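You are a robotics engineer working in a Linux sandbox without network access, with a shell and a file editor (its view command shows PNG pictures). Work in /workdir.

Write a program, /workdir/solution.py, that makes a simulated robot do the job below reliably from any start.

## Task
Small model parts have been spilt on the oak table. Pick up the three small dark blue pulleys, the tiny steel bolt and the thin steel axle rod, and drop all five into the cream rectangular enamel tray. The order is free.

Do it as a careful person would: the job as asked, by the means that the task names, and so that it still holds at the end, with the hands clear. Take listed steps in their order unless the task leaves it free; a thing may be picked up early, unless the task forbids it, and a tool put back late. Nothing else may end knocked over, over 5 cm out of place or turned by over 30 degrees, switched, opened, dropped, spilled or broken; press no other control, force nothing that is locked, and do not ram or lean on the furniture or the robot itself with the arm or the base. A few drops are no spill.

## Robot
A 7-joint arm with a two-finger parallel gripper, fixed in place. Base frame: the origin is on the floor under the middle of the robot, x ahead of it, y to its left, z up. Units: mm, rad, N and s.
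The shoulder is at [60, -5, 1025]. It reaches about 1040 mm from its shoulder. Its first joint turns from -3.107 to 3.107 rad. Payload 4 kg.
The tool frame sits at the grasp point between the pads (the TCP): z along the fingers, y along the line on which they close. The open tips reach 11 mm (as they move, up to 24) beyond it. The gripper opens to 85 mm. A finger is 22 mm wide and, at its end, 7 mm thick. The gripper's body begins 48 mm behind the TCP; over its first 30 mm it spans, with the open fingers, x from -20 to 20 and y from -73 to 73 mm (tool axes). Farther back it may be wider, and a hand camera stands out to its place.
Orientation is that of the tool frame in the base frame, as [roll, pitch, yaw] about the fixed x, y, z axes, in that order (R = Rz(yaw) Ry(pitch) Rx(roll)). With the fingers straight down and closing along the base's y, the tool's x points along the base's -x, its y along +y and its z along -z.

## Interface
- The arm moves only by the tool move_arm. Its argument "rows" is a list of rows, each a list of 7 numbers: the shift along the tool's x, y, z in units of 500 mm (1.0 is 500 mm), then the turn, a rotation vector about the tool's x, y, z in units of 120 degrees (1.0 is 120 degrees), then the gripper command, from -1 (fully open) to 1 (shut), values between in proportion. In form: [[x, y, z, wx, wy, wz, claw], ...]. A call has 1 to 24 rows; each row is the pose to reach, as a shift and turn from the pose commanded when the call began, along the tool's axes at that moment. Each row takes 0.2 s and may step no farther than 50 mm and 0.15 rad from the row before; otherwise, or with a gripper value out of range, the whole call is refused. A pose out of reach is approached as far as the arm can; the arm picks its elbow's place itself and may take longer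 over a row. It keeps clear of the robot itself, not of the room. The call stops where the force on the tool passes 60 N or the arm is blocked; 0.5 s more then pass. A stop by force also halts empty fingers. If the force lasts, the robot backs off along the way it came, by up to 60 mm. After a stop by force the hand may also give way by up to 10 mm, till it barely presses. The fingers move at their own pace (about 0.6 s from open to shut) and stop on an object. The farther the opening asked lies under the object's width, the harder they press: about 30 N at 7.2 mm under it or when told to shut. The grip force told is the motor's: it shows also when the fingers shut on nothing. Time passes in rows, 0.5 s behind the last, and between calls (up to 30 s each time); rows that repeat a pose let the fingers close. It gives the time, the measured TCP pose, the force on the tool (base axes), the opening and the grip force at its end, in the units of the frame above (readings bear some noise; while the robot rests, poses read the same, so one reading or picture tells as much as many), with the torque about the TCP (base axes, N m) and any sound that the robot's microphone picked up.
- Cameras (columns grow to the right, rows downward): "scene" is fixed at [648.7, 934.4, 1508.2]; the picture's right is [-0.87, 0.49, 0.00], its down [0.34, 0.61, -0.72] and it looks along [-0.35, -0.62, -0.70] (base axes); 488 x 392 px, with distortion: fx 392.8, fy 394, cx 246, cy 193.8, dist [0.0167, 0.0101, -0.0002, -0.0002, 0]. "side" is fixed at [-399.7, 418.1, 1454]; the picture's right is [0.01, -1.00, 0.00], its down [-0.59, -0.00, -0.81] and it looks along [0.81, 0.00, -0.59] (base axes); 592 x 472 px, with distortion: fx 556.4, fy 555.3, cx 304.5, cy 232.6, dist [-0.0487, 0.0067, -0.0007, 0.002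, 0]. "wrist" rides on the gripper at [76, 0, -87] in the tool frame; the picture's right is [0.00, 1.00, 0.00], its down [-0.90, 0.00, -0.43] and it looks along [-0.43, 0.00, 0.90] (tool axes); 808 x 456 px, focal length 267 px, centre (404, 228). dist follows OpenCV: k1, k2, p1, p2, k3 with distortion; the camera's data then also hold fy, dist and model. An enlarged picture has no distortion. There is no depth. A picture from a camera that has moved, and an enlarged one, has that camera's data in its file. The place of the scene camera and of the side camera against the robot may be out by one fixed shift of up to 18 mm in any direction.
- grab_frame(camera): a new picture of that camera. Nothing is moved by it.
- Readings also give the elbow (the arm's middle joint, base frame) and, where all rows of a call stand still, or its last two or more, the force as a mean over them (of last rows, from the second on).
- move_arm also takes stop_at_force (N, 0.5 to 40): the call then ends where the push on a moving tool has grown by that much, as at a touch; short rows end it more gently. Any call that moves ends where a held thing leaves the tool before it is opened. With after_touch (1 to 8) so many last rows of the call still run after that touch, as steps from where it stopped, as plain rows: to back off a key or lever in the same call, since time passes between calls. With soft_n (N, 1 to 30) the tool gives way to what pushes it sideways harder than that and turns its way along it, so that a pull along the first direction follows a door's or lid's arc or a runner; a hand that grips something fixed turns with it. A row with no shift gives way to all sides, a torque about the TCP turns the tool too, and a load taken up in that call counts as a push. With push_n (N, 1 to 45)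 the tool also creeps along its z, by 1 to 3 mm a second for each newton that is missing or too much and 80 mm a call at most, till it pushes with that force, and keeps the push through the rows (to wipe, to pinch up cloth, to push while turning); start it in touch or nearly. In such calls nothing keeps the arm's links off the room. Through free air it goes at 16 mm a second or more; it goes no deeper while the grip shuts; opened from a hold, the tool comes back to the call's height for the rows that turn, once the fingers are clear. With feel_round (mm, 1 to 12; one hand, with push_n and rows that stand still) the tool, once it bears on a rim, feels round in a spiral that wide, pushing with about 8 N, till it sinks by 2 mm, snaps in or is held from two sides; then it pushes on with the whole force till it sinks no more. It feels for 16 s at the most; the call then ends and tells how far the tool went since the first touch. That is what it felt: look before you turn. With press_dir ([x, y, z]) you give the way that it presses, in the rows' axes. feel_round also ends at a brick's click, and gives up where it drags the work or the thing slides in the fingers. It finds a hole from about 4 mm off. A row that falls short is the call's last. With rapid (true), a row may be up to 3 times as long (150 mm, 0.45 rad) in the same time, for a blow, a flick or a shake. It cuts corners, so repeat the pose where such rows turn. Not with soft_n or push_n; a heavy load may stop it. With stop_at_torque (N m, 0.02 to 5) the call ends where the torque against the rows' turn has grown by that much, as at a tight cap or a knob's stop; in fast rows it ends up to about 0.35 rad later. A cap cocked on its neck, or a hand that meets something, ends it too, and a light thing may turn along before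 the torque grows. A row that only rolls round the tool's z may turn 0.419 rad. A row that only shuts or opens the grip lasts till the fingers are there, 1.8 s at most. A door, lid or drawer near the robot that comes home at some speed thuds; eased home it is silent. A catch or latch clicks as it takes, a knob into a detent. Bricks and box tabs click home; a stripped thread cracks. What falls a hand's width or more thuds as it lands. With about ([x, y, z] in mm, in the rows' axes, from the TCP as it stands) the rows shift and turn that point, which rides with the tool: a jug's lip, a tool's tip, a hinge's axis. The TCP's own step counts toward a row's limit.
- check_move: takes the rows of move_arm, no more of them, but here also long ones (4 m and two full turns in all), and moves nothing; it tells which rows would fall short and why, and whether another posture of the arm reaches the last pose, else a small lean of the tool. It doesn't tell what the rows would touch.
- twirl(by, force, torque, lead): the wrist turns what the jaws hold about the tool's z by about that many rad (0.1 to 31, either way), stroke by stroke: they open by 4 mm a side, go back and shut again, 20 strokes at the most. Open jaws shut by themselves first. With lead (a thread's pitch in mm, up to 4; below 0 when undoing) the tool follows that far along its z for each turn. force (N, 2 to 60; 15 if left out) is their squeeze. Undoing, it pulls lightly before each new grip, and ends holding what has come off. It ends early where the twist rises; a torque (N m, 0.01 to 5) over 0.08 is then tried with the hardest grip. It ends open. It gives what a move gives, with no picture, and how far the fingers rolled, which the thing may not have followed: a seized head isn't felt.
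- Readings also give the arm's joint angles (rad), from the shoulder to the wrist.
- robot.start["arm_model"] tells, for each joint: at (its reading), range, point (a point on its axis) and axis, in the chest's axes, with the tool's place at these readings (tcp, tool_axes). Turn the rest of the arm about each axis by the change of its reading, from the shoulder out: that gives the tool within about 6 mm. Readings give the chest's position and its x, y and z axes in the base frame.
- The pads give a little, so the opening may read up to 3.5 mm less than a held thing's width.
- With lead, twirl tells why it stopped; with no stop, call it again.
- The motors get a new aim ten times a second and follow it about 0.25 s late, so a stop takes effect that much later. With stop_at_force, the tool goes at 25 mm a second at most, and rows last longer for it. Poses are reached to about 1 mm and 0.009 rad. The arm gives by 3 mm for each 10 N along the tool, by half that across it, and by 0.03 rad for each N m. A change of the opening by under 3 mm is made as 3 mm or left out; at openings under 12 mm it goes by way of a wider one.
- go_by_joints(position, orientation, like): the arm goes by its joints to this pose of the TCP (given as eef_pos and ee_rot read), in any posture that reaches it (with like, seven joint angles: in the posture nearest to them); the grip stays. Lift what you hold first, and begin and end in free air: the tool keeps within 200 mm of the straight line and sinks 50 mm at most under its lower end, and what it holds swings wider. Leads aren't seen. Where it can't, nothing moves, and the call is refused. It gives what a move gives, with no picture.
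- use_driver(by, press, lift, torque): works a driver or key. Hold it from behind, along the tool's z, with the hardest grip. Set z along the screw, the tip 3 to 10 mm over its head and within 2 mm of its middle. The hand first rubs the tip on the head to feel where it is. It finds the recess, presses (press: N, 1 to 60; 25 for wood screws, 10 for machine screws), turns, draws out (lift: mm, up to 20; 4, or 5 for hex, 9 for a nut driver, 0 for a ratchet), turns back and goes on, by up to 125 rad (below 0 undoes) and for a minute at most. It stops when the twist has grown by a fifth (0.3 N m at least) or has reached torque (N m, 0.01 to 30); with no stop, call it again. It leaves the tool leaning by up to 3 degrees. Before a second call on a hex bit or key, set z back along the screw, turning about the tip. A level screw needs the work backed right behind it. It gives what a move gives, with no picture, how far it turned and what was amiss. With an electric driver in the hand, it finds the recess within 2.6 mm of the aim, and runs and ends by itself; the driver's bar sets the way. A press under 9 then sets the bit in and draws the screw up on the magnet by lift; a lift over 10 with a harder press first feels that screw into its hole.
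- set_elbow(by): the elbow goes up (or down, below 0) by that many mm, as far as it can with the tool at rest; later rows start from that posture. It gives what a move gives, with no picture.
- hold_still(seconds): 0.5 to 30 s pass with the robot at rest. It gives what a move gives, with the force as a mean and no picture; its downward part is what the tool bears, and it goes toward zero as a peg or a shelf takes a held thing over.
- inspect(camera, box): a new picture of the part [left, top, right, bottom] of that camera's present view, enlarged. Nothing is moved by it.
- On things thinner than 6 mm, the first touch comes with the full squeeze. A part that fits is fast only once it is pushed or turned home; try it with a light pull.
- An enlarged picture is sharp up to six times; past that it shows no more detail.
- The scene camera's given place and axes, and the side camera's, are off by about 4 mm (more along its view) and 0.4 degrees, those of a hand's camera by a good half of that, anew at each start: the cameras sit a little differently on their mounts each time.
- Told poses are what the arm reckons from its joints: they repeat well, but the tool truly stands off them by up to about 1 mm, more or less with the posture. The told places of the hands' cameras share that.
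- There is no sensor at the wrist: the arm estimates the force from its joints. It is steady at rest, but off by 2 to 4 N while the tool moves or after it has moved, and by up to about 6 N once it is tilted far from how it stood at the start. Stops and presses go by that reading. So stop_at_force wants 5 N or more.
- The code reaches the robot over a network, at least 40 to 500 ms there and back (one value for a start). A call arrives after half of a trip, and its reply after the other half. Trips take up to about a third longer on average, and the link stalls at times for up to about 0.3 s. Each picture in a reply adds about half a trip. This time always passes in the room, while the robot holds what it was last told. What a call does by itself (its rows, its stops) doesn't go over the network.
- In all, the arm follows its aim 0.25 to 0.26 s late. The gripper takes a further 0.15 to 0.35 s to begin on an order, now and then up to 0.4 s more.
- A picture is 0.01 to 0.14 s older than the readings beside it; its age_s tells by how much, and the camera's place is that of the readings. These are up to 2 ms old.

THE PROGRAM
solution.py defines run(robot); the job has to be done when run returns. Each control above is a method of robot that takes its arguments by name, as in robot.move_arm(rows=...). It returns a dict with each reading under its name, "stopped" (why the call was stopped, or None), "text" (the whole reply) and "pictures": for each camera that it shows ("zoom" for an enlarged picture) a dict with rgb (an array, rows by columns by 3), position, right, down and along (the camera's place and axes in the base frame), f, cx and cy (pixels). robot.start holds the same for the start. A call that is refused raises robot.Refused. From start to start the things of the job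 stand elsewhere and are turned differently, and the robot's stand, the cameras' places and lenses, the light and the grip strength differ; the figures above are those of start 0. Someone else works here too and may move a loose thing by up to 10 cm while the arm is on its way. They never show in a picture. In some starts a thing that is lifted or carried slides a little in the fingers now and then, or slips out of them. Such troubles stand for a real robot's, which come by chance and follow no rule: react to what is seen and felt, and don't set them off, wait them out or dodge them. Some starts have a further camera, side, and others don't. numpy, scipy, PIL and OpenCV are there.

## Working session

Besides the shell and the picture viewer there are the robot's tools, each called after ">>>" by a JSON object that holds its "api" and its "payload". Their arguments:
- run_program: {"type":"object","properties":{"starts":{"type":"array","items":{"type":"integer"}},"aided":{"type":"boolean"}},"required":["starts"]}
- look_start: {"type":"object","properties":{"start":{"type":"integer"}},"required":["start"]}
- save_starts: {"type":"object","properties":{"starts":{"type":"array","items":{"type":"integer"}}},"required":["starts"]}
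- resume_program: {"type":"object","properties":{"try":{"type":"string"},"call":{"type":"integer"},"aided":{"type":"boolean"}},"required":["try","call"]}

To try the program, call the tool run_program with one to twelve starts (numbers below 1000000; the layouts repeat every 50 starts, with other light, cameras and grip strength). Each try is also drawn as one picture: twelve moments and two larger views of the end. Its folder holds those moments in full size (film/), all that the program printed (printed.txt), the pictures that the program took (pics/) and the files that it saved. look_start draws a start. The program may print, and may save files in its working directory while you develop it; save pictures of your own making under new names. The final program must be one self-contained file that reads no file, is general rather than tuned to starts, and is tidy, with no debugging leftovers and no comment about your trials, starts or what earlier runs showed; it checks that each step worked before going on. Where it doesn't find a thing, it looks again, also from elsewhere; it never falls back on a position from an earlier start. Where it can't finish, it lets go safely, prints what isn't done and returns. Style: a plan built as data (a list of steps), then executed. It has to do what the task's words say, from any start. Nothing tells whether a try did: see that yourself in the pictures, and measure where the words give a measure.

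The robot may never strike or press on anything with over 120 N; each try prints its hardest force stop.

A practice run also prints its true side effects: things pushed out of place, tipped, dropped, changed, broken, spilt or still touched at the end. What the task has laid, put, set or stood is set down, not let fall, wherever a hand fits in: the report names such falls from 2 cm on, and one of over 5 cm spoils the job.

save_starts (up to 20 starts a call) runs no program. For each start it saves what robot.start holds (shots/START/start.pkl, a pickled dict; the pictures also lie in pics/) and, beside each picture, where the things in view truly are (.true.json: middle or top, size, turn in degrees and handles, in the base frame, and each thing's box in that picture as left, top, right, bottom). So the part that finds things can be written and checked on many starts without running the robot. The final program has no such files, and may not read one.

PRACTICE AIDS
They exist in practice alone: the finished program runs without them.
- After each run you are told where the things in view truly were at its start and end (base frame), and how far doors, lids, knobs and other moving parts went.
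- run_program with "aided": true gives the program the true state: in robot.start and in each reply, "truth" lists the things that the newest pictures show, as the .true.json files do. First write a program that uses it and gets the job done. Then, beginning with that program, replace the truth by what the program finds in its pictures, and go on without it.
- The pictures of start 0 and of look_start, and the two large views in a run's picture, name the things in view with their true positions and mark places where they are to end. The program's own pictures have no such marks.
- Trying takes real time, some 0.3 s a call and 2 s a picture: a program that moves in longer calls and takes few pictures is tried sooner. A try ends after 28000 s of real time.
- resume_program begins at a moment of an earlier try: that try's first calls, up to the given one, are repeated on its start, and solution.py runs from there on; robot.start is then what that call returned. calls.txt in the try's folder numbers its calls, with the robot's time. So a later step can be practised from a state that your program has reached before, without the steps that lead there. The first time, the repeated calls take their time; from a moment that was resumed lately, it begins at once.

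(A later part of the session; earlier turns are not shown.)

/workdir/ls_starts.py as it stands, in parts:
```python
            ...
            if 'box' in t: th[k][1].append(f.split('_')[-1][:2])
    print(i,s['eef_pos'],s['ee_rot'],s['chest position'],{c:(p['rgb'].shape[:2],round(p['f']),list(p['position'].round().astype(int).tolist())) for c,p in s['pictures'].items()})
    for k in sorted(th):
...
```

View /workdir/v/m_scene0.png

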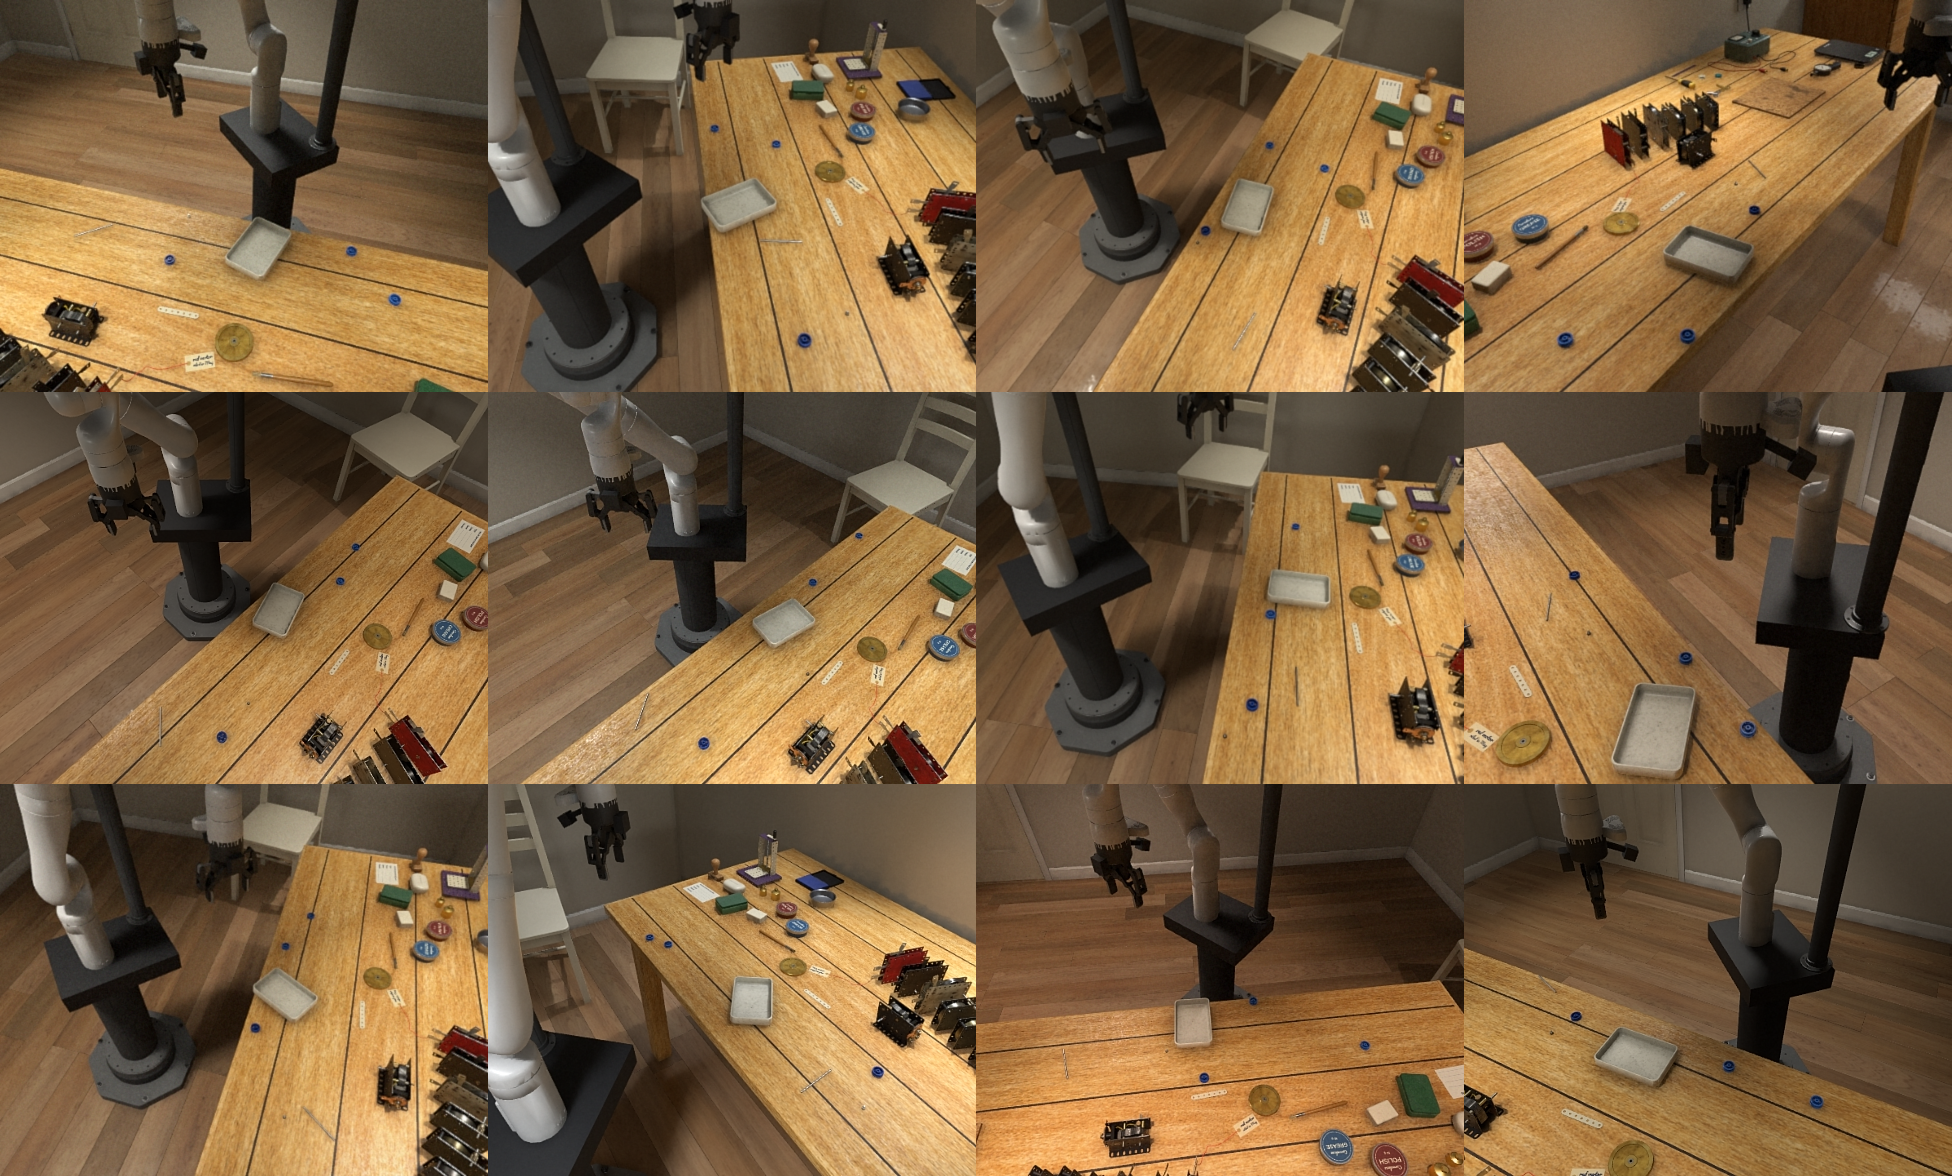

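View /workdir/v/m_wrist1.png

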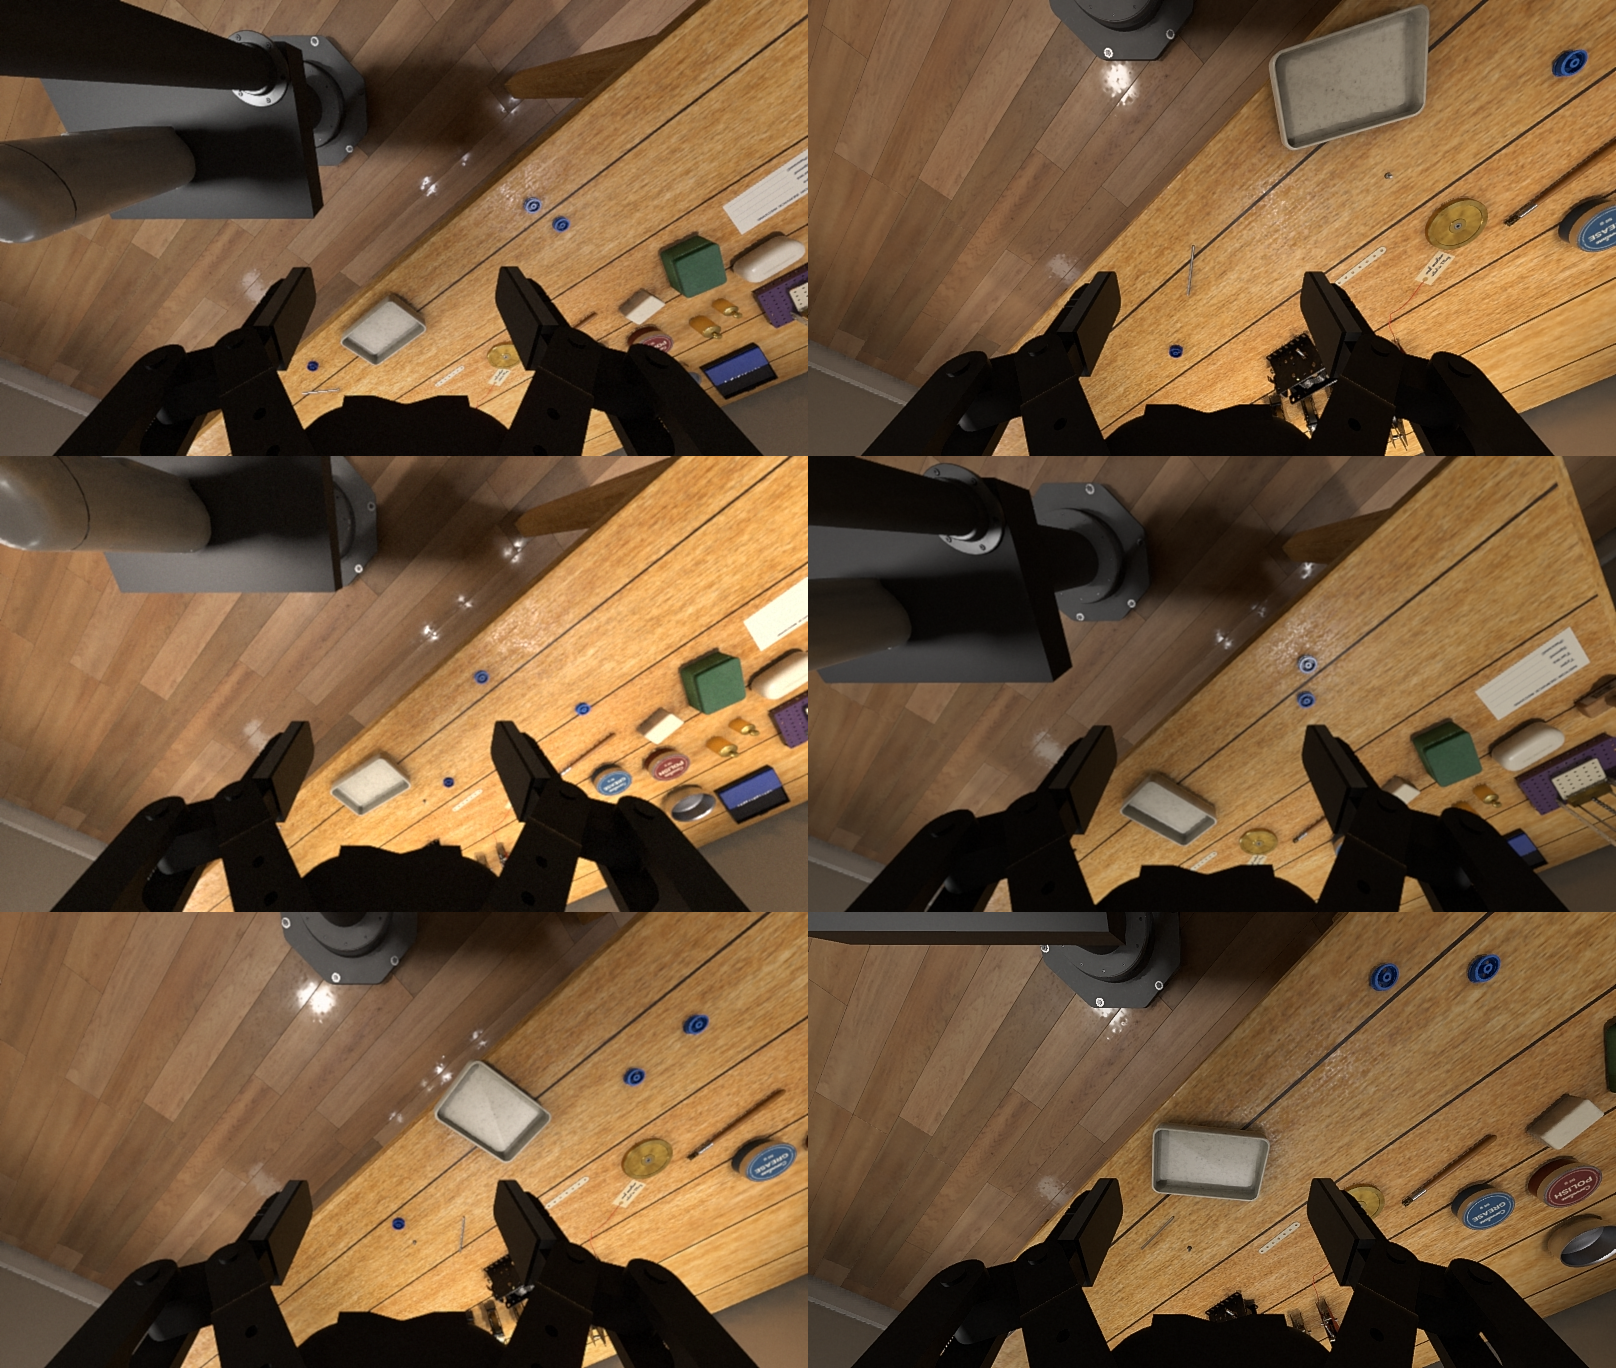

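```bash
cd /workdir; cat > solution.py <<'E'
import numpy as np, pickle, json
from scipy.spatial.transform import Rotation as Rot
def pose(r): return np.array(r['eef_pos'],float), Rot.from_euler('xyz',r['ee_rot']).as_matrix()
def down(yaw):
    return Rot.from_euler('z',yaw).as_matrix()@np.diag([-1.,1,-1])
def run(robot):
    S={'r':robot.start,'g':-1}
    def go(p,R,g=None,step=45,**kw):
        if g is not None: S['g']=g
        p0,R0=pose(S['r'])
        d=R0.T@(np.array(p)-p0); w=Rot.from_matrix(R0.T@R).as_rotvec()
        n=int(max(1,np.ceil(np.linalg.norm(d)/step),np.ceil(np.linalg.norm(w)/.14)))
        rows=[list(d*k/n/500)+list(w*k/n/np.radians(120))+[S['g']] for k in range(1,n+1)]
        rows.append(rows[-1])
        r=robot.move_arm(rows=[[float(x) for x in a] for a in rows],**kw); S['r']=r
        print('GO',np.round(p,1),'->',r['text'].replace('\n',' | '),list(r['pictures']))
        return r
    print(robot.start.get('truth'))
    R=down(np.radians(45))
    r=go([420,420,1120],R)
    print(r.keys())
    r=robot.grab_frame(camera='wrist'); print(r.keys(), r['text'])
    tr=r['truth']; print(tr)
    for box in ([0,0,404,228],[404,0,808,228],[202,100,606,300],[300,100,400,200]):
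        z=robot.inspect(camera='wrist',box=box); p=z['pictures']['zoom']
        print(z.keys(),z['text'],{k:(v if k!='rgb' else v.shape) for k,v in p.items()}); print([ (t['name'],t.get('box')) for t in z['truth']])
    for g in (-0.5,0,0.3,0.5,0.7,1):
        go([420,420,1120],R,g)
    go([420,420,1120],R,0)
    for c in ([543,376],[672,200],[488,300]):
        r=go([c[0],c[1],860],R)
        z=robot.inspect(camera='wrist',box=[304,130,504,290])
        print([ (t['name'],t.get('centre'),t.get('box')) for t in z['truth']])
    go([600,280,800],R,0.5)
    go([600,280,770],R,step=3,stop_at_force=6)
    r=robot.hold_still(seconds=1);print(r['text']); S['r']=r
    go([600,280,900],R)
E
```

```text
(no output)
```

>>> {"api": "run_program", "payload": {"starts": [0], "aided": true}}

```text
start 0: the program ran to its end; ended at 24 s after 23 calls; force stops 0; side effects: none; picture: runs/003_start0/film.png
truly, at the start (base frame, mm): small blue pulley middle [162.0, 562.0, 765.0], turned 12.0 degrees; enamel parts tray middle [350.0, 452.0, 772.0], turned 29.0 degrees; small blue pulley middle [543.0, 376.0, 765.0], turned 110.0 degrees; small blue pulley middle [167.0, 704.0, 765.0], turned -143.0 degrees; medium steel axle middle [672.0, 200.0, 762.0], turned 84.0 degrees
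truly, at the end (base frame, mm): small blue pulley middle [162.0, 562.0, 765.0], turned 12.0 degrees; enamel parts tray middle [350.0, 452.0, 772.0], turned 29.0 degrees; small blue pulley middle [543.0, 376.0, 765.0], turned 110.0 degrees; small blue pulley middle [167.0, 704.0, 765.0], turned -143.0 degrees; small steel bolt middle [450.0, 272.0, 764.0], turned 1.0 degrees; medium steel axle middle [672.0, 200.0, 762.0], turned 84.0 degrees; knurled brush cap middle [737.0, 444.0, 814.0], turned -45.0 degrees; electric motor shaft middle [736.0, 443.0, 792.0], turned to 0.0 degrees (shut 0.0, open 360.0); electric motor middle [765.0, 433.0, 792.0], turned -45.0 degrees; medium perforated strip middle [576.0, 506.0, 761.0], turned -41.0 degrees; nickel motor brake lever middle [811.0, 499.0, 808.0], turned to -0.0 degrees (shut 0.0, open 20.0); nickel motor reversing lever middle [833.0, 508.0, 856.0], turned to -0.0 degrees (shut 0.0, open 24.0); brown motor brake lever middle [769.0, 553.0, 808.0], turned to -0.0 degrees (shut 0.0, open 20.0); red thread middle [663.0, 592.0, 763.0]; red motor brake lever middle [729.0, 595.0, 788.0], turned to -0.0 degrees (shut 0.0, open 14.0); crackle black clockwork motor middle [924.0, 424.0, 798.0], turned 20.0 degrees
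truly, parts that move: electric motor shaft turns from 0 (shut) to 360 (open) degrees: 0 at the start, 0 to 0 on the way, 0 at the end; electric motor reversing lever turns from 0 (shut) to 28 (open) degrees: 0 at the start, 0 to 0 on the way, 0 at the end; brown motor brake lever turns from 0 (shut) to 20 (open) degrees: -0 at the start, -0 to -0 on the way, -0 at the end; red motor brake lever turns from 0 (shut) to 14 (open) degrees: -0 at the start, -0 to -0 on the way, -0 at the end; nickel motor brake lever turns from 0 (shut) to 20 (open) degrees: -0 at the start, -0 to -0 on the way, -0 at the end; nickel motor reversing lever turns from 0 (shut) to 24 (open) degrees: -0 at the start, -0 to -0 on the way, -0 at the end; crackle black clockwork motor drive shaft turns from 0 (shut) to 360 (open) degrees: 0 at the start, 0 to 0 on the way, 0 at the end
0, 200.0, 762.0], None), ('medium perforated strip', [576.0, 506.0, 761.0], None), ('knurled brush cap', [737.0, 444.0, 814.0], None), ('electric motor shaft', [736.0, 443.0, 792.0], None), ('electric motor', [765.0, 433.0, 792.0], None), ('electric motor reversing lever', [792.0, 399.0, 799.0], None), ('brass flywheel', [505.0, 619.0, 764.0], None), ('tie-on ticket', [579.0, 619.0, 760.0], None), ('red thread', [663.0, 592.0, 763.0], None), ('brown motor brake lever', [769.0, 553.0, 808.0], None), ('nickel motor brake lever', [811.0, 499.0, 808.0], None)]
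GO [600 280 800] -> time_s: 18.8 | eef_pos: [600.7, 279.1, 799.0] | ee_rot: [-3.14, 0.002, -2.353] | wrist_force: [-0.6, 0.2, -0.4] | torque: [-0.11, 0.04, 0.0] | finger_gap: 21.5 | grasp_force: 0.1 | joint angles: [0.01, 1.48, -1.648, 1.152, 1.52, 1.676, 2.761] | elbow: [479.1, -8.1, 1068.9] | joints allow a turn about the tool's z of: [5.934, -0.175] | chest position: [0.0, -0.1, 1024.9] | chest axes: [[1.0, 0.0, 0.0], [0.0, 1.0, 0.0], [0.0, 0.0, 1.0]] []
GO [600 280 770] -> time_s: 21.0 | eef_pos: [600.5, 279.9, 783.9] | ee_rot: [-3.14, 0.002, -2.361] | wrist_force: [-0.5, 0.1, 0.1] | torque: [-0.17, 0.07, 0.17] | finger_gap: 21.5 | grasp_force: 0.1 | joint angles: [0.009, 1.496, -1.623, 1.161, 1.524, 1.648, 2.749] | elbow: [479.0, -9.1, 1062.9] | joints allow a turn about the tool's z of: [6.283, -0.175] | chest position: [0.0, -0.1, 1024.9] | chest axes: [[1.0, 0.0, 0.0], [0.0, 1.0, 0.0], [0.0, 0.0, 1.0]] | stopped in row 8: the force on the tool changed by as much as was asked; the commanded pose now lies on the row's line, as far along as the tool got []
time_s: 22.6
eef_pos: [600.6, 280.0, 783.9]
ee_rot: [-3.14, 0.002, -2.361]
wrist_force: [-0.3, 0.2, -0.2]
mean force: [-0.33, 0.11, -0.13]
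torque: [-0.17, 0.04, 0.17]
finger_gap: 21.5
grasp_force: 0.1
joint angles: [0.009, 1.496, -1.623, 1.161, 1.525, 1.648, 2.749]
elbow: [479.0, -9.1, 1062.9]
chest position: [0.0, -0.1, 1024.9]
chest axes: [[1.0, 0.0, 0.0], [0.0, 1.0, 0.0], [0.0, 0.0, 1.0]]
GO [600 280 900] -> time_s: 24.0 | eef_pos: [599.8, 280.4, 900.1] | ee_rot: [3.14, -0.004, -2.353] | wrist_force: [-0.9, -0.2, -1.2] | torque: [-0.12, 0.06, 0.02] | finger_gap: 21.5 | grasp_force: 0.0 | joint angles: [0.049, 1.33, -1.698, 1.03, 1.421, 1.805, 2.819] | elbow: [467.1, 6.9, 1131.0] | joints allow a turn about the tool's z of: [6.109, -0.175] | chest position: [0.0, -0.1, 1024.9] | chest axes: [[1.0, 0.0, 0.0], [0.0, 1.0, 0.0], [0.0, 0.0, 1.0]] []
```

```bash
cd /workdir; ls -R runs/003_start0; cut -c1-700 runs/003_start0/printed.txt | head -60; cat runs/003_start0/calls.txt | cut -c1-200
```

```text
runs/003_start0:
calls.txt
film
film.png
pics
printed.txt
solution.py

runs/003_start0/film:
00_0s.png
01_0s.png
02_6s.png
03_6s.png
04_13s.png
05_13s.png
06_19s.png
07_19s.png
08_24s.png
09_24s.png
10_24s.png
11_24s.png

runs/003_start0/pics:
000_scene.json
000_scene.png
000_side.json
000_side.png
000_wrist.json
000_wrist.png
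002_wrist.json
002_wrist.png
003_zoom.json
003_zoom.png
004_zoom.json
004_zoom.png
005_zoom.json
005_zoom.png
006_zoom.json
006_zoom.png
017_zoom.json
017_zoom.png
019_zoom.json
019_zoom.png
021_zoom.json
021_zoom.png
[{'name': 'small blue pulley', 'centre': [162.0, 562.0, 765.0], 'size': [24.0, 24.0, 10.0], 'yaw': 12.0, 'tilt': 0, 'foot_top_z': [760.0, 770.0]}, {'name': 'enamel parts tray', 'centre': [350.0, 452.0, 772.0], 'size': [150.0, 100.0, 25.0], 'yaw': 29.0, 'tilt': 0, 'foot_top_z': [760.0, 785.0]}, {'name': 'small blue pulley', 'centre': [543.0, 376.0, 765.0], 'size': [24.0, 24.0, 10.0], 'yaw': 110.0, 'tilt': 0, 'foot_top_z': [760.0, 770.0]}, {'name': 'small blue pulley', 'centre': [167.0, 704.0, 765.0], 'size': [24.0, 24.0, 10.0], 'yaw': -143.0, 'tilt': 0, 'foot_top_z': [760.0, 770.0]}, {'name': 'medium steel axle', 'centre': [672.0, 200.0, 762.0], 'size': [4.0, 90.0, 4.0], 'yaw': 84.0, 'tilt': 
GO [ 420  420 1120] -> time_s: 2.0 | eef_pos: [420.2, 420.2, 1119.2] | ee_rot: [3.141, 0.0, -2.36] | wrist_force: [-0.8, -0.1, -0.5] | torque: [-0.27, 0.08, 0.04] | finger_gap: 85.1 | grasp_force: 0.1 | joint angles: [0.599, 0.709, -0.766, 0.733, 0.485, 1.824, 2.826] | elbow: [287.8, 146.8, 1347.1] | joints allow a turn about the tool's z of: [6.283, -0.349] | chest position: [0.0, -0.1, 1024.9] | chest axes: [[1.0, 0.0001, 0.0], [-0.0001, 1.0, 0.0], [0.0, 0.0, 1.0]] []
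dict_keys(['stopped', 'text', 'time_s', 'eef_pos', 'ee_rot', 'wrist_force', 'torque', 'finger_gap', 'grasp_force', 'joint angles', 'elbow', "joints allow a turn about the tool's z of", 'chest position', 'chest axes', 'truth', 'pictures'])
dict_keys(['stopped', 'text', 'taken', 'truth', 'pictures']) taken
[{'name': 'small blue pulley', 'centre': [162.0, 562.0, 765.0], 'size': [24.0, 24.0, 10.0], 'yaw': 12.0, 'tilt': 0, 'foot_top_z': [760.0, 770.0]}, {'name': 'enamel parts tray', 'centre': [350.0, 452.0, 772.0], 'size': [150.0, 100.0, 25.0], 'yaw': 29.0, 'tilt': 0, 'foot_top_z': [760.0, 785.0]}, {'name': 'small blue pulley', 'centre': [543.0, 376.0, 765.0], 'size': [24.0, 24.0, 10.0], 'yaw': 110.0, 'tilt': 0, 'foot_top_z': [760.0, 770.0]}, {'name': 'small blue pulley', 'centre': [167.0, 704.0, 765.0], 'size': [24.0, 24.0, 10.0], 'yaw': -143.0, 'tilt': 0, 'foot_top_z': [760.0, 770.0]}, {'name': 'medium steel axle', 'centre': [672.0, 200.0, 762.0], 'size': [4.0, 90.0, 4.0], 'yaw': 84.0, 'tilt': 
dict_keys(['stopped', 'text', '2.00 times; it has an f, cx and cy of its own', 'truth', 'pictures']) 2.00 times; it has an f, cx and cy of its own {'position': array([ 365.5,  365.9, 1206.6]), 'right': array([-0.7041,  0.7101,  0.0016]), 'down': array([0.6415, 0.635 , 0.4305]), 'along': array([ 0.3047,  0.3042, -0.9026]), 'f': 534.5, 'cx': 808.0, 'cy': 456.0, 'age_s': 0.116, 'rgb': (456, 808, 3)}
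[('small blue pulley', None), ('enamel parts tray', None), ('small blue pulley', None), ('small blue pulley', None), ('small steel bolt', None), ('medium steel axle', None), ('medium perforated strip', None), ('brass flywheel', None), ('knurled brush cap', None), ('tie-on ticket', None)]
dict_keys(['stopped', 'text', '2.00 times; it has an f, cx and cy of its own', 'truth', 'pictures']) 2.00 times; it has an f, cx and cy of its own {'position': array([ 365.4,  366. , 1206.6]), 'right': array([-0.7041,  0.7101,  0.0016]), 'down': array([0.6414, 0.635 , 0.4306]), 'along': array([ 0.3047,  0.3043, -0.9025]), 'f': 534.5, 'cx': 0.0, 'cy': 456.0, 'age_s': 0.092, 'rgb': (456, 808, 3)}
[('small blue pulley', None), ('enamel parts tray', None), ('small blue pulley', None), ('small blue pulley', None), ('medium steel axle', None), ('medium perforated strip', None), ('brass flywheel', None), ('knurled brush cap', None), ('tie-on ticket', None)]
dict_keys(['stopped', 'text', '2.00 times; it has an f, cx and cy of its own', 'truth', 'pictures']) 2.00 times; it has an f, cx and cy of its own {'position': array([ 365.4,  366. , 1206.5]), 'right': array([-0.7041,  0.7101,  0.0016]), 'down': array([0.6414, 0.6349, 0.4307]), 'along': array([ 0.3048,  0.3043, -0.9025]), 'f': 534.5, 'cx': 404.0, 'cy': 284.0, 'age_s': 0.102, 'rgb': (456, 808, 3)}
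[('small blue pulley', None), ('enamel parts tray', None), ('small blue pulley', None), ('small blue pulley', None), ('small steel bolt', None), ('medium steel axle', None), ('medium perforated strip', None), ('brass flywheel', None), ('knurled brush cap', None), ('tie-on ticket', None)]
dict_keys(['stopped', 'text', '4.56 times; it has an f, cx and cy of its own', 'truth', 'pictures']) 4.56 times; it has an f, cx and cy of its own {'position': array([ 365.5,  365.9, 1206.5]), 'right': array([-0.7041,  0.7101,  0.0016]), 'down': array([0.6414, 0.6349, 0.4307]), 'along': array([ 0.3048,  0.3042, -0.9025]), 'f': 1218.6, 'cx': 650.2, 'cy': 583.7, 'age_s': 0.098, 'rgb': (456, 808, 3)}
[('small blue pulley', None), ('enamel parts tray', None), ('small blue pulley', None), ('small blue pulley', None), ('medium steel axle', None), ('medium perforated strip', None), ('brass flywheel', None), ('knurled brush cap', None), ('tie-on ticket', None)]
GO [ 420  420 1120] -> time_s: 3.6 | eef_pos: [419.9, 419.9, 1120.8] | ee_rot: [3.14, 0.0, -2.351] | wrist_force: [-0.4, -0.7, -1.3] | torque: [-0.12, 0.01, -0.02] | finger_gap: 64.4 | grasp_force: 0.0 | joint angles: [0.6, 0.709, -0.768, 0.728, 0.487, 1.829, 2.833] | elbow: [287.2, 147.0, 1347.1] | joints allow a turn about the tool's z of: [6.283, -0.349] | chest position: [0.0, -0.1, 1024.9] | chest axes: [[1.0, 0.0, 0.0], [0.0, 1.0, 0.0], [0.0, 0.0, 1.0]] []
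GO [ 420  420 1120] -> time_s: 4.6 | eef_pos: [420.0, 420.0, 1119.2] | ee_rot: [3.14, 0.0, -2.36] | wrist_force: [-1.0, -0.2, -0.9] | torque: [-0.15, -0.05, -0.02] | finger_gap: 42.5 | grasp_force: 0.2 | joint angles: [0.599, 0.709, -0.766, 0.731, 0.485, 1.824, 2.824] | elbow: [287.2, 147.0, 1347.1] | joints allow a turn about the tool's z of: [6.283, -0.349] | chest position: [0.0, -0.1, 1024.9] | chest axes: [[1.0, 0.0, 0.0], [0.0, 1.0, 0.0], [0.0, 0.0, 1.0]] []
GO [ 420  420 1120] -> time_s: 6.0 | eef_pos: [420.4, 419.6, 1120.8] | ee_rot: [-3.138, 0.002, -2.354] | wrist_force: [-0.4, 0.2, -1.4] | torque: [-0.1, 0.03, -0.01] | finger_gap: 30.3 | grasp_force: 0.1 | joint angles: [0.602, 0.709, -0.766, 0.728, 0.489, 1.827, 2.831] | elbow: [287.2, 147.0, 1347.1] | joints allow a turn about the tool's z of: [6.283, -0.349] | chest position: [0.0, -0.1, 1024.9] | chest axes: [[1.0, 0.0, 0.0], [0.0, 1.0, 0.0], [0.0, 0.0, 1.0]] []
GO [ 420  420 1120] -> time_s: 7.0 | eef_pos: [419.5, 420.2, 1119.6] | ee_rot: [-3.138, 0.002, -2.354] | wrist_force: [0.6, -0.5, -0.9] | torque: [0.05, 0.08, -0.02] | finger_gap: 21.1 | grasp_force: 0.0 | joint angles: [0.602, 0.707, -0.766, 0.735, 0.489, 1.824, 2.827] | elbow: [287.0, 147.2, 1348.1] | joints allow a turn about the tool's z of: [6.283, -0.349] | chest position: [0.0, -0.1, 1024.9] | chest axes: [[1.0, 0.0, 0.0], [0.0, 1.0, 0.0], [0.0, 0.0, 1.0]] []
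GO [ 420  420 1120] -> time_s: 8.0 | eef_pos: [420.0, 419.9, 1120.1] | ee_rot: [3.136, 0.0, -2.354] | wrist_force: [-0.1, 0.4, -1.8] | torque: [-0.03, -0.06, 0.05] | finger_gap: 12.6 | grasp_force: 0.1 | joint angles: [0.599, 0.71, -0.768, 0.728, 0.483, 1.827, 2.831] | elbow: [287.9, 146.9, 1347.2] | joints allow a turn about the tool's z of: [6.283, -0.349] | chest position: [0.0, -0.1, 1024.9] | chest axes: [[1.0, 0.0, 0.0], [0.0, 1.0, 0.0], [0.0, 0.0, 1.0]] []
GO [ 420  420 1120] -> time_s: 9.4 | eef_pos: [419.8, 419.6, 1119.4] | ee_rot: [-3.136, -0.004, -2.361] | wrist_force: [0.1, 0.6, -1.0] | torque: [-0.2, 0.06, 0.2] | finger_gap: 0.0 | grasp_force: 22.1 | joint angles: [0.606, 0.71, -0.763, 0.726, 0.489, 1.833, 2.824] | elbow: [287.1, 148.9, 1346.0] | joints allow a turn about the tool's z of: [6.283, -0.349] | chest position: [0.0, -0.1, 1024.9] | chest axes: [[1.0, 0.0, 0.0], [0.0, 1.0, 0.0], [0.0, 0.0, 1.0]] []
GO [ 420  420 1120] -> time_s: 10.4 | eef_pos: [420.7, 420.3, 1120.9] | ee_rot: [3.136, 0.004, -2.351] | wrist_force: [-0.7, 0.3, -1.0] | torque: [-0.14, 0.01, 0.0] | finger_gap: 42.5 | grasp_force: 0.2 | joint angles: [0.597, 0.709, -0.77, 0.728, 0.483, 1.824, 2.834] | elbow: [288.0, 146.1, 1346.9] | joints allow a turn about the tool's z of: [6.283, -0.349] | chest position: [0.0, -0.1, 1024.9] | chest axes: [[1.0, 0.0, 0.0], [0.0, 1.0, 0.0], [0.0, 0.0, 1.0]] []
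GO [543 376 860] -> time_s: 12.6 | eef_pos: [541.5, 374.5, 859.4] | ee_rot: [3.14, -0.005, -2.359] | wrist_force: [-1.0, 0.0, -0.9] | torque: [-0.14, -0.02, 0.03] | finger_gap: 42.5 | grasp_force: 0.2 | joint angles: [0.367, 0.983, -0.696, 1.086, 0.593, 1.265, 2.918] | elbow: [387.2, 118.0, 1260.8] | joints allow a turn about the tool's z of: [6.283, -0.175] | chest position: [0.0, -0.1, 1024.9] | chest axes: [[1.0, 0.0, 0.0], [0.0, 1.0, 0.0], [0.0, 0.0, 1.0]] []
[('small blue pulley', [162.0, 562.0, 765.0], None), ('enamel parts tray', [350.0, 452.0, 772.0], None), ('small blue pulley', [543.0, 376.0, 765.0], None), ('small blue pulley', [167.0, 704.0, 765.0], None), ('medium steel axle', [672.0, 200.0, 762.0], None), ('medium perforated strip', [576.0, 506.0, 761.0], None), ('knurled brush cap', [737.0, 444.0, 814.0], None), ('electric motor shaft', [736.0, 443.0, 792.0], None), ('electric motor', [765.0, 433.0, 792.0], None), ('electric motor reversing lever', [792.0, 399.0, 799.0], None), ('brass flywheel', [505.0, 619.0, 764.0], None), ('tie-on ticket', [579.0, 619.0, 760.0], None), ('red thread', [663.0, 592.0, 763.0], None), ('brown motor brak
GO [672 200 860] -> time_s: 15.3 | eef_pos: [671.5, 198.8, 860.9] | ee_rot: [-3.135, 0.002, -2.363] | wrist_force: [0.4, 0.9, -0.6] | torque: [-0.34, 0.31, -0.04] | finger_gap: 42.5 | grasp_force: 0.0 | joint angles: [-0.056, 1.398, -1.684, 0.908, 1.51, 1.765, 3.053] | elbow: [471.8, -35.0, 1103.0] | joints allow a turn about the tool's z of: [6.109, 0.0] | chest position: [0.0, -0.1, 1024.9] | chest axes: [[1.0, 0.0, 0.0], [0.0, 1.0, 0.0], [0.0, 0.0, 1.0]] []
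[('small blue pulley', [162.0, 562.0, 765.0], None), ('enamel parts tray', [350.0, 452.0, 772.0], None), ('small blue pulley', [543.0, 376.0, 765.0], None), ('small blue pulley', [167.0, 704.0, 765.0], None), ('medium steel axle', [672.0, 200.0, 762.0], None), ('electric motor reversing lever', [792.0, 399.0, 799.0], None), ('knurled brush cap', [737.0, 444.0, 814.0], None), ('electric motor shaft', [736.0, 443.0, 792.0], None), ('electric motor', [765.0, 433.0, 792.0], None), ('nickel motor brake lever', [811.0, 499.0, 808.0], None), ('medium perforated strip', [576.0, 506.0, 761.0], None), ('smooth black clockwork motor', [958.0, 380.0, 798.0], None), ('crackle black clockwork motor', [924
GO [488 300 860] -> time_s: 17.2 | eef_pos: [487.4, 300.0, 861.1] | ee_rot: [3.138, 0.0, -2.351] | wrist_force: [0.0, -0.2, -1.7] | torque: [0.02, 0.17, 0.16] | finger_gap: 42.5 | grasp_force: 0.1 | joint angles: [0.009, 1.379, -1.726, 1.475, 1.389, 1.738, 2.417] | elbow: [472.0, -9.1, 1111.2] | joints allow a turn about the tool's z of: [6.283, -0.524] | chest position: [0.0, -0.1, 1024.9] | chest axes: [[1.0, 0.0001, 0.0], [-0.0001, 1.0, 0.0], [0.0, 0.0, 1.0]] []
[('small blue pulley', [162.0, 562.0, 765.0], None), ('enamel parts tray', [350.0, 452.0, 772.0], None), ('small blue pulley', [543.0, 376.0, 765.0], None), ('small blue pulley', [167.0, 704.0, 765.0], None), ('small steel bolt', [450.0, 272.0, 764.0], None), ('medium steel axle', [672.0, 200.0, 762.0], None), ('medium perforated strip', [576.0, 506.0, 761.0], None), ('knurled brush cap', [737.0, 444.0, 814.0], None), ('electric motor shaft', [736.0, 443.0, 792.0], None), ('electric motor', [765.0, 433.0, 792.0], None), ('electric motor reversing lever', [792.0, 399.0, 799.0], None), ('brass flywheel', [505.0, 619.0, 764.0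], None), ('tie-on ticket', [579.0, 619.0, 760.0], None), ('red thread
GO [600 280 800] -> time_s: 18.8 | eef_pos: [600.7, 279.1, 799.0] | ee_rot: [-3.14, 0.002, -2.353] | wrist_force: [-0.6, 0.2, -0.4] | torque: [-0.11, 0.04, 0.0] | finger_gap: 21.5 | grasp_force: 0.1 | joint angles: [0.01, 1.48, -1.648, 1.152, 1.52, 1.676, 2.761] | elbow: [479.1, -8.1, 1068.9] | joints allow a turn about the tool's z of: [5.934, -0.175] | chest position: [0.0, -0.1, 1024.9] | chest axes: [[1.0, 0.0, 0.0], [0.0, 1.0, 0.0], [0.0, 0.0, 1.0]] []
GO [600 280 770] -> time_s: 21.0 | eef_pos: [600.5, 279.9, 783.9] | ee_rot: [-3.14, 0.002, -2.361] | wrist_force: [-0.5, 0.1, 0.1] | torque: [-0.17, 0.07, 0.17] | finger_gap: 21.5 | grasp_force: 0.1 | joint angles: [0.009, 1.496, -1.623, 1.161, 1.524, 1.648, 2.749] | elbow: [479.0, -9.1, 1062.9] | joints allow a turn about the tool's z of: [6.283, -0.175] | chest position: [0.0, -0.1, 1024.9] | chest axes: [[1.0, 0.0, 0.0], [0.0, 1.0, 0.0], [0.0, 0.0, 1.0]] | stopped in row 8: the force on the tool changed by as much as was asked; the commanded pose now lies on the row's line, as far along as the tool got []
time_s: 22.6
eef_pos: [600.6, 280.0, 783.9]
ee_rot: [-3.14, 0.002, -2.361]
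wrist_force: [-0.3, 0.2, -0.2]
mean force: [-0.33, 0.11, -0.13]
torque: [-0.17, 0.04, 0.17]
finger_gap: 21.5
grasp_force: 0.1
joint angles: [0.009, 1.496, -1.623, 1.161, 1.525, 1.648, 2.749]
elbow: [479.0, -9.1, 1062.9]
chest position: [0.0, -0.1, 1024.9]
chest axes: [[1.0, 0.0, 0.0], [0.0, 1.0, 0.0], [0.0, 0.0, 1.0]]
GO [600 280 900] -> time_s: 24.0 | eef_pos: [599.8, 280.4, 900.1] | ee_rot: [3.14, -0.004, -2.353] | wrist_force: [-0.9, -0.2, -1.2] | torque: [-0.12, 0.06, 0.02] | finger_gap: 21.5 | grasp_force: 0.0 | joint angles: [0.049, 1.33, -1.698, 1.03, 1.421, 1.805, 2.819] | elbow: [467.1, 6.9, 1131.0] | joints allow a turn about the tool's z of: [6.109, -0.175] | chest position: [0.0, -0.1, 1024.9] | chest axes: [[1.0, 0.0, 0.0], [0.0, 1.0, 0.0], [0.0, 0.0, 1.0]] []
1 2.0 s move_arm
2 2.1 s grab_frame
3 2.2 s inspect
4 2.3 s inspect
5 2.4 s inspect
6 2.6 s inspect
7 3.6 s move_arm
8 4.6 s move_arm
9 6.0 s move_arm
10 7.0 s move_arm
11 8.0 s move_arm
12 9.4 s move_arm
13 10.4 s move_arm
14 12.6 s move_arm
15 12.6 s inspect
16 15.3 s move_arm
17 15.4 s inspect
18 17.2 s move_arm
19 17.3 s inspect
20 18.8 s move_arm
21 21.0 s move_arm
22 22.6 s hold_still
23 24.0 s move_arm
```

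View /workdir/runs/003_start0/pics/002_wrist.png

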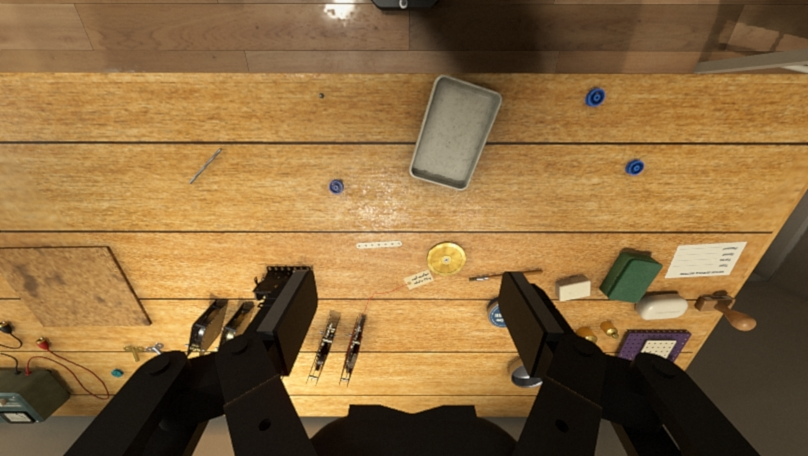

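```bash
cd /workdir; cat > mont.py <<'E'
import sys
from PIL import Image
out,n=sys.argv[1],int(sys.argv[2])
ims=[Image.open(f).convert('RGB') for f in sys.argv[3:]]
w=max(i.size[0] for i in ims);h=max(i.size[1] for i in ims)
M=Image.new('RGB',(w*n,h*((len(ims)+n-1)//n)))
for k,im in enumerate(ims): M.paste(im,((k%n)*w,(k//n)*h))
M.save(out)
E
P=runs/003_start0/pics; python3 mont.py v/a.png 2 $P/003_zoom.png $P/005_zoom.png $P/006_zoom.png $P/017_zoom.png $P/019_zoom.png $P/021_zoom.png
```

```text
(no output)
```

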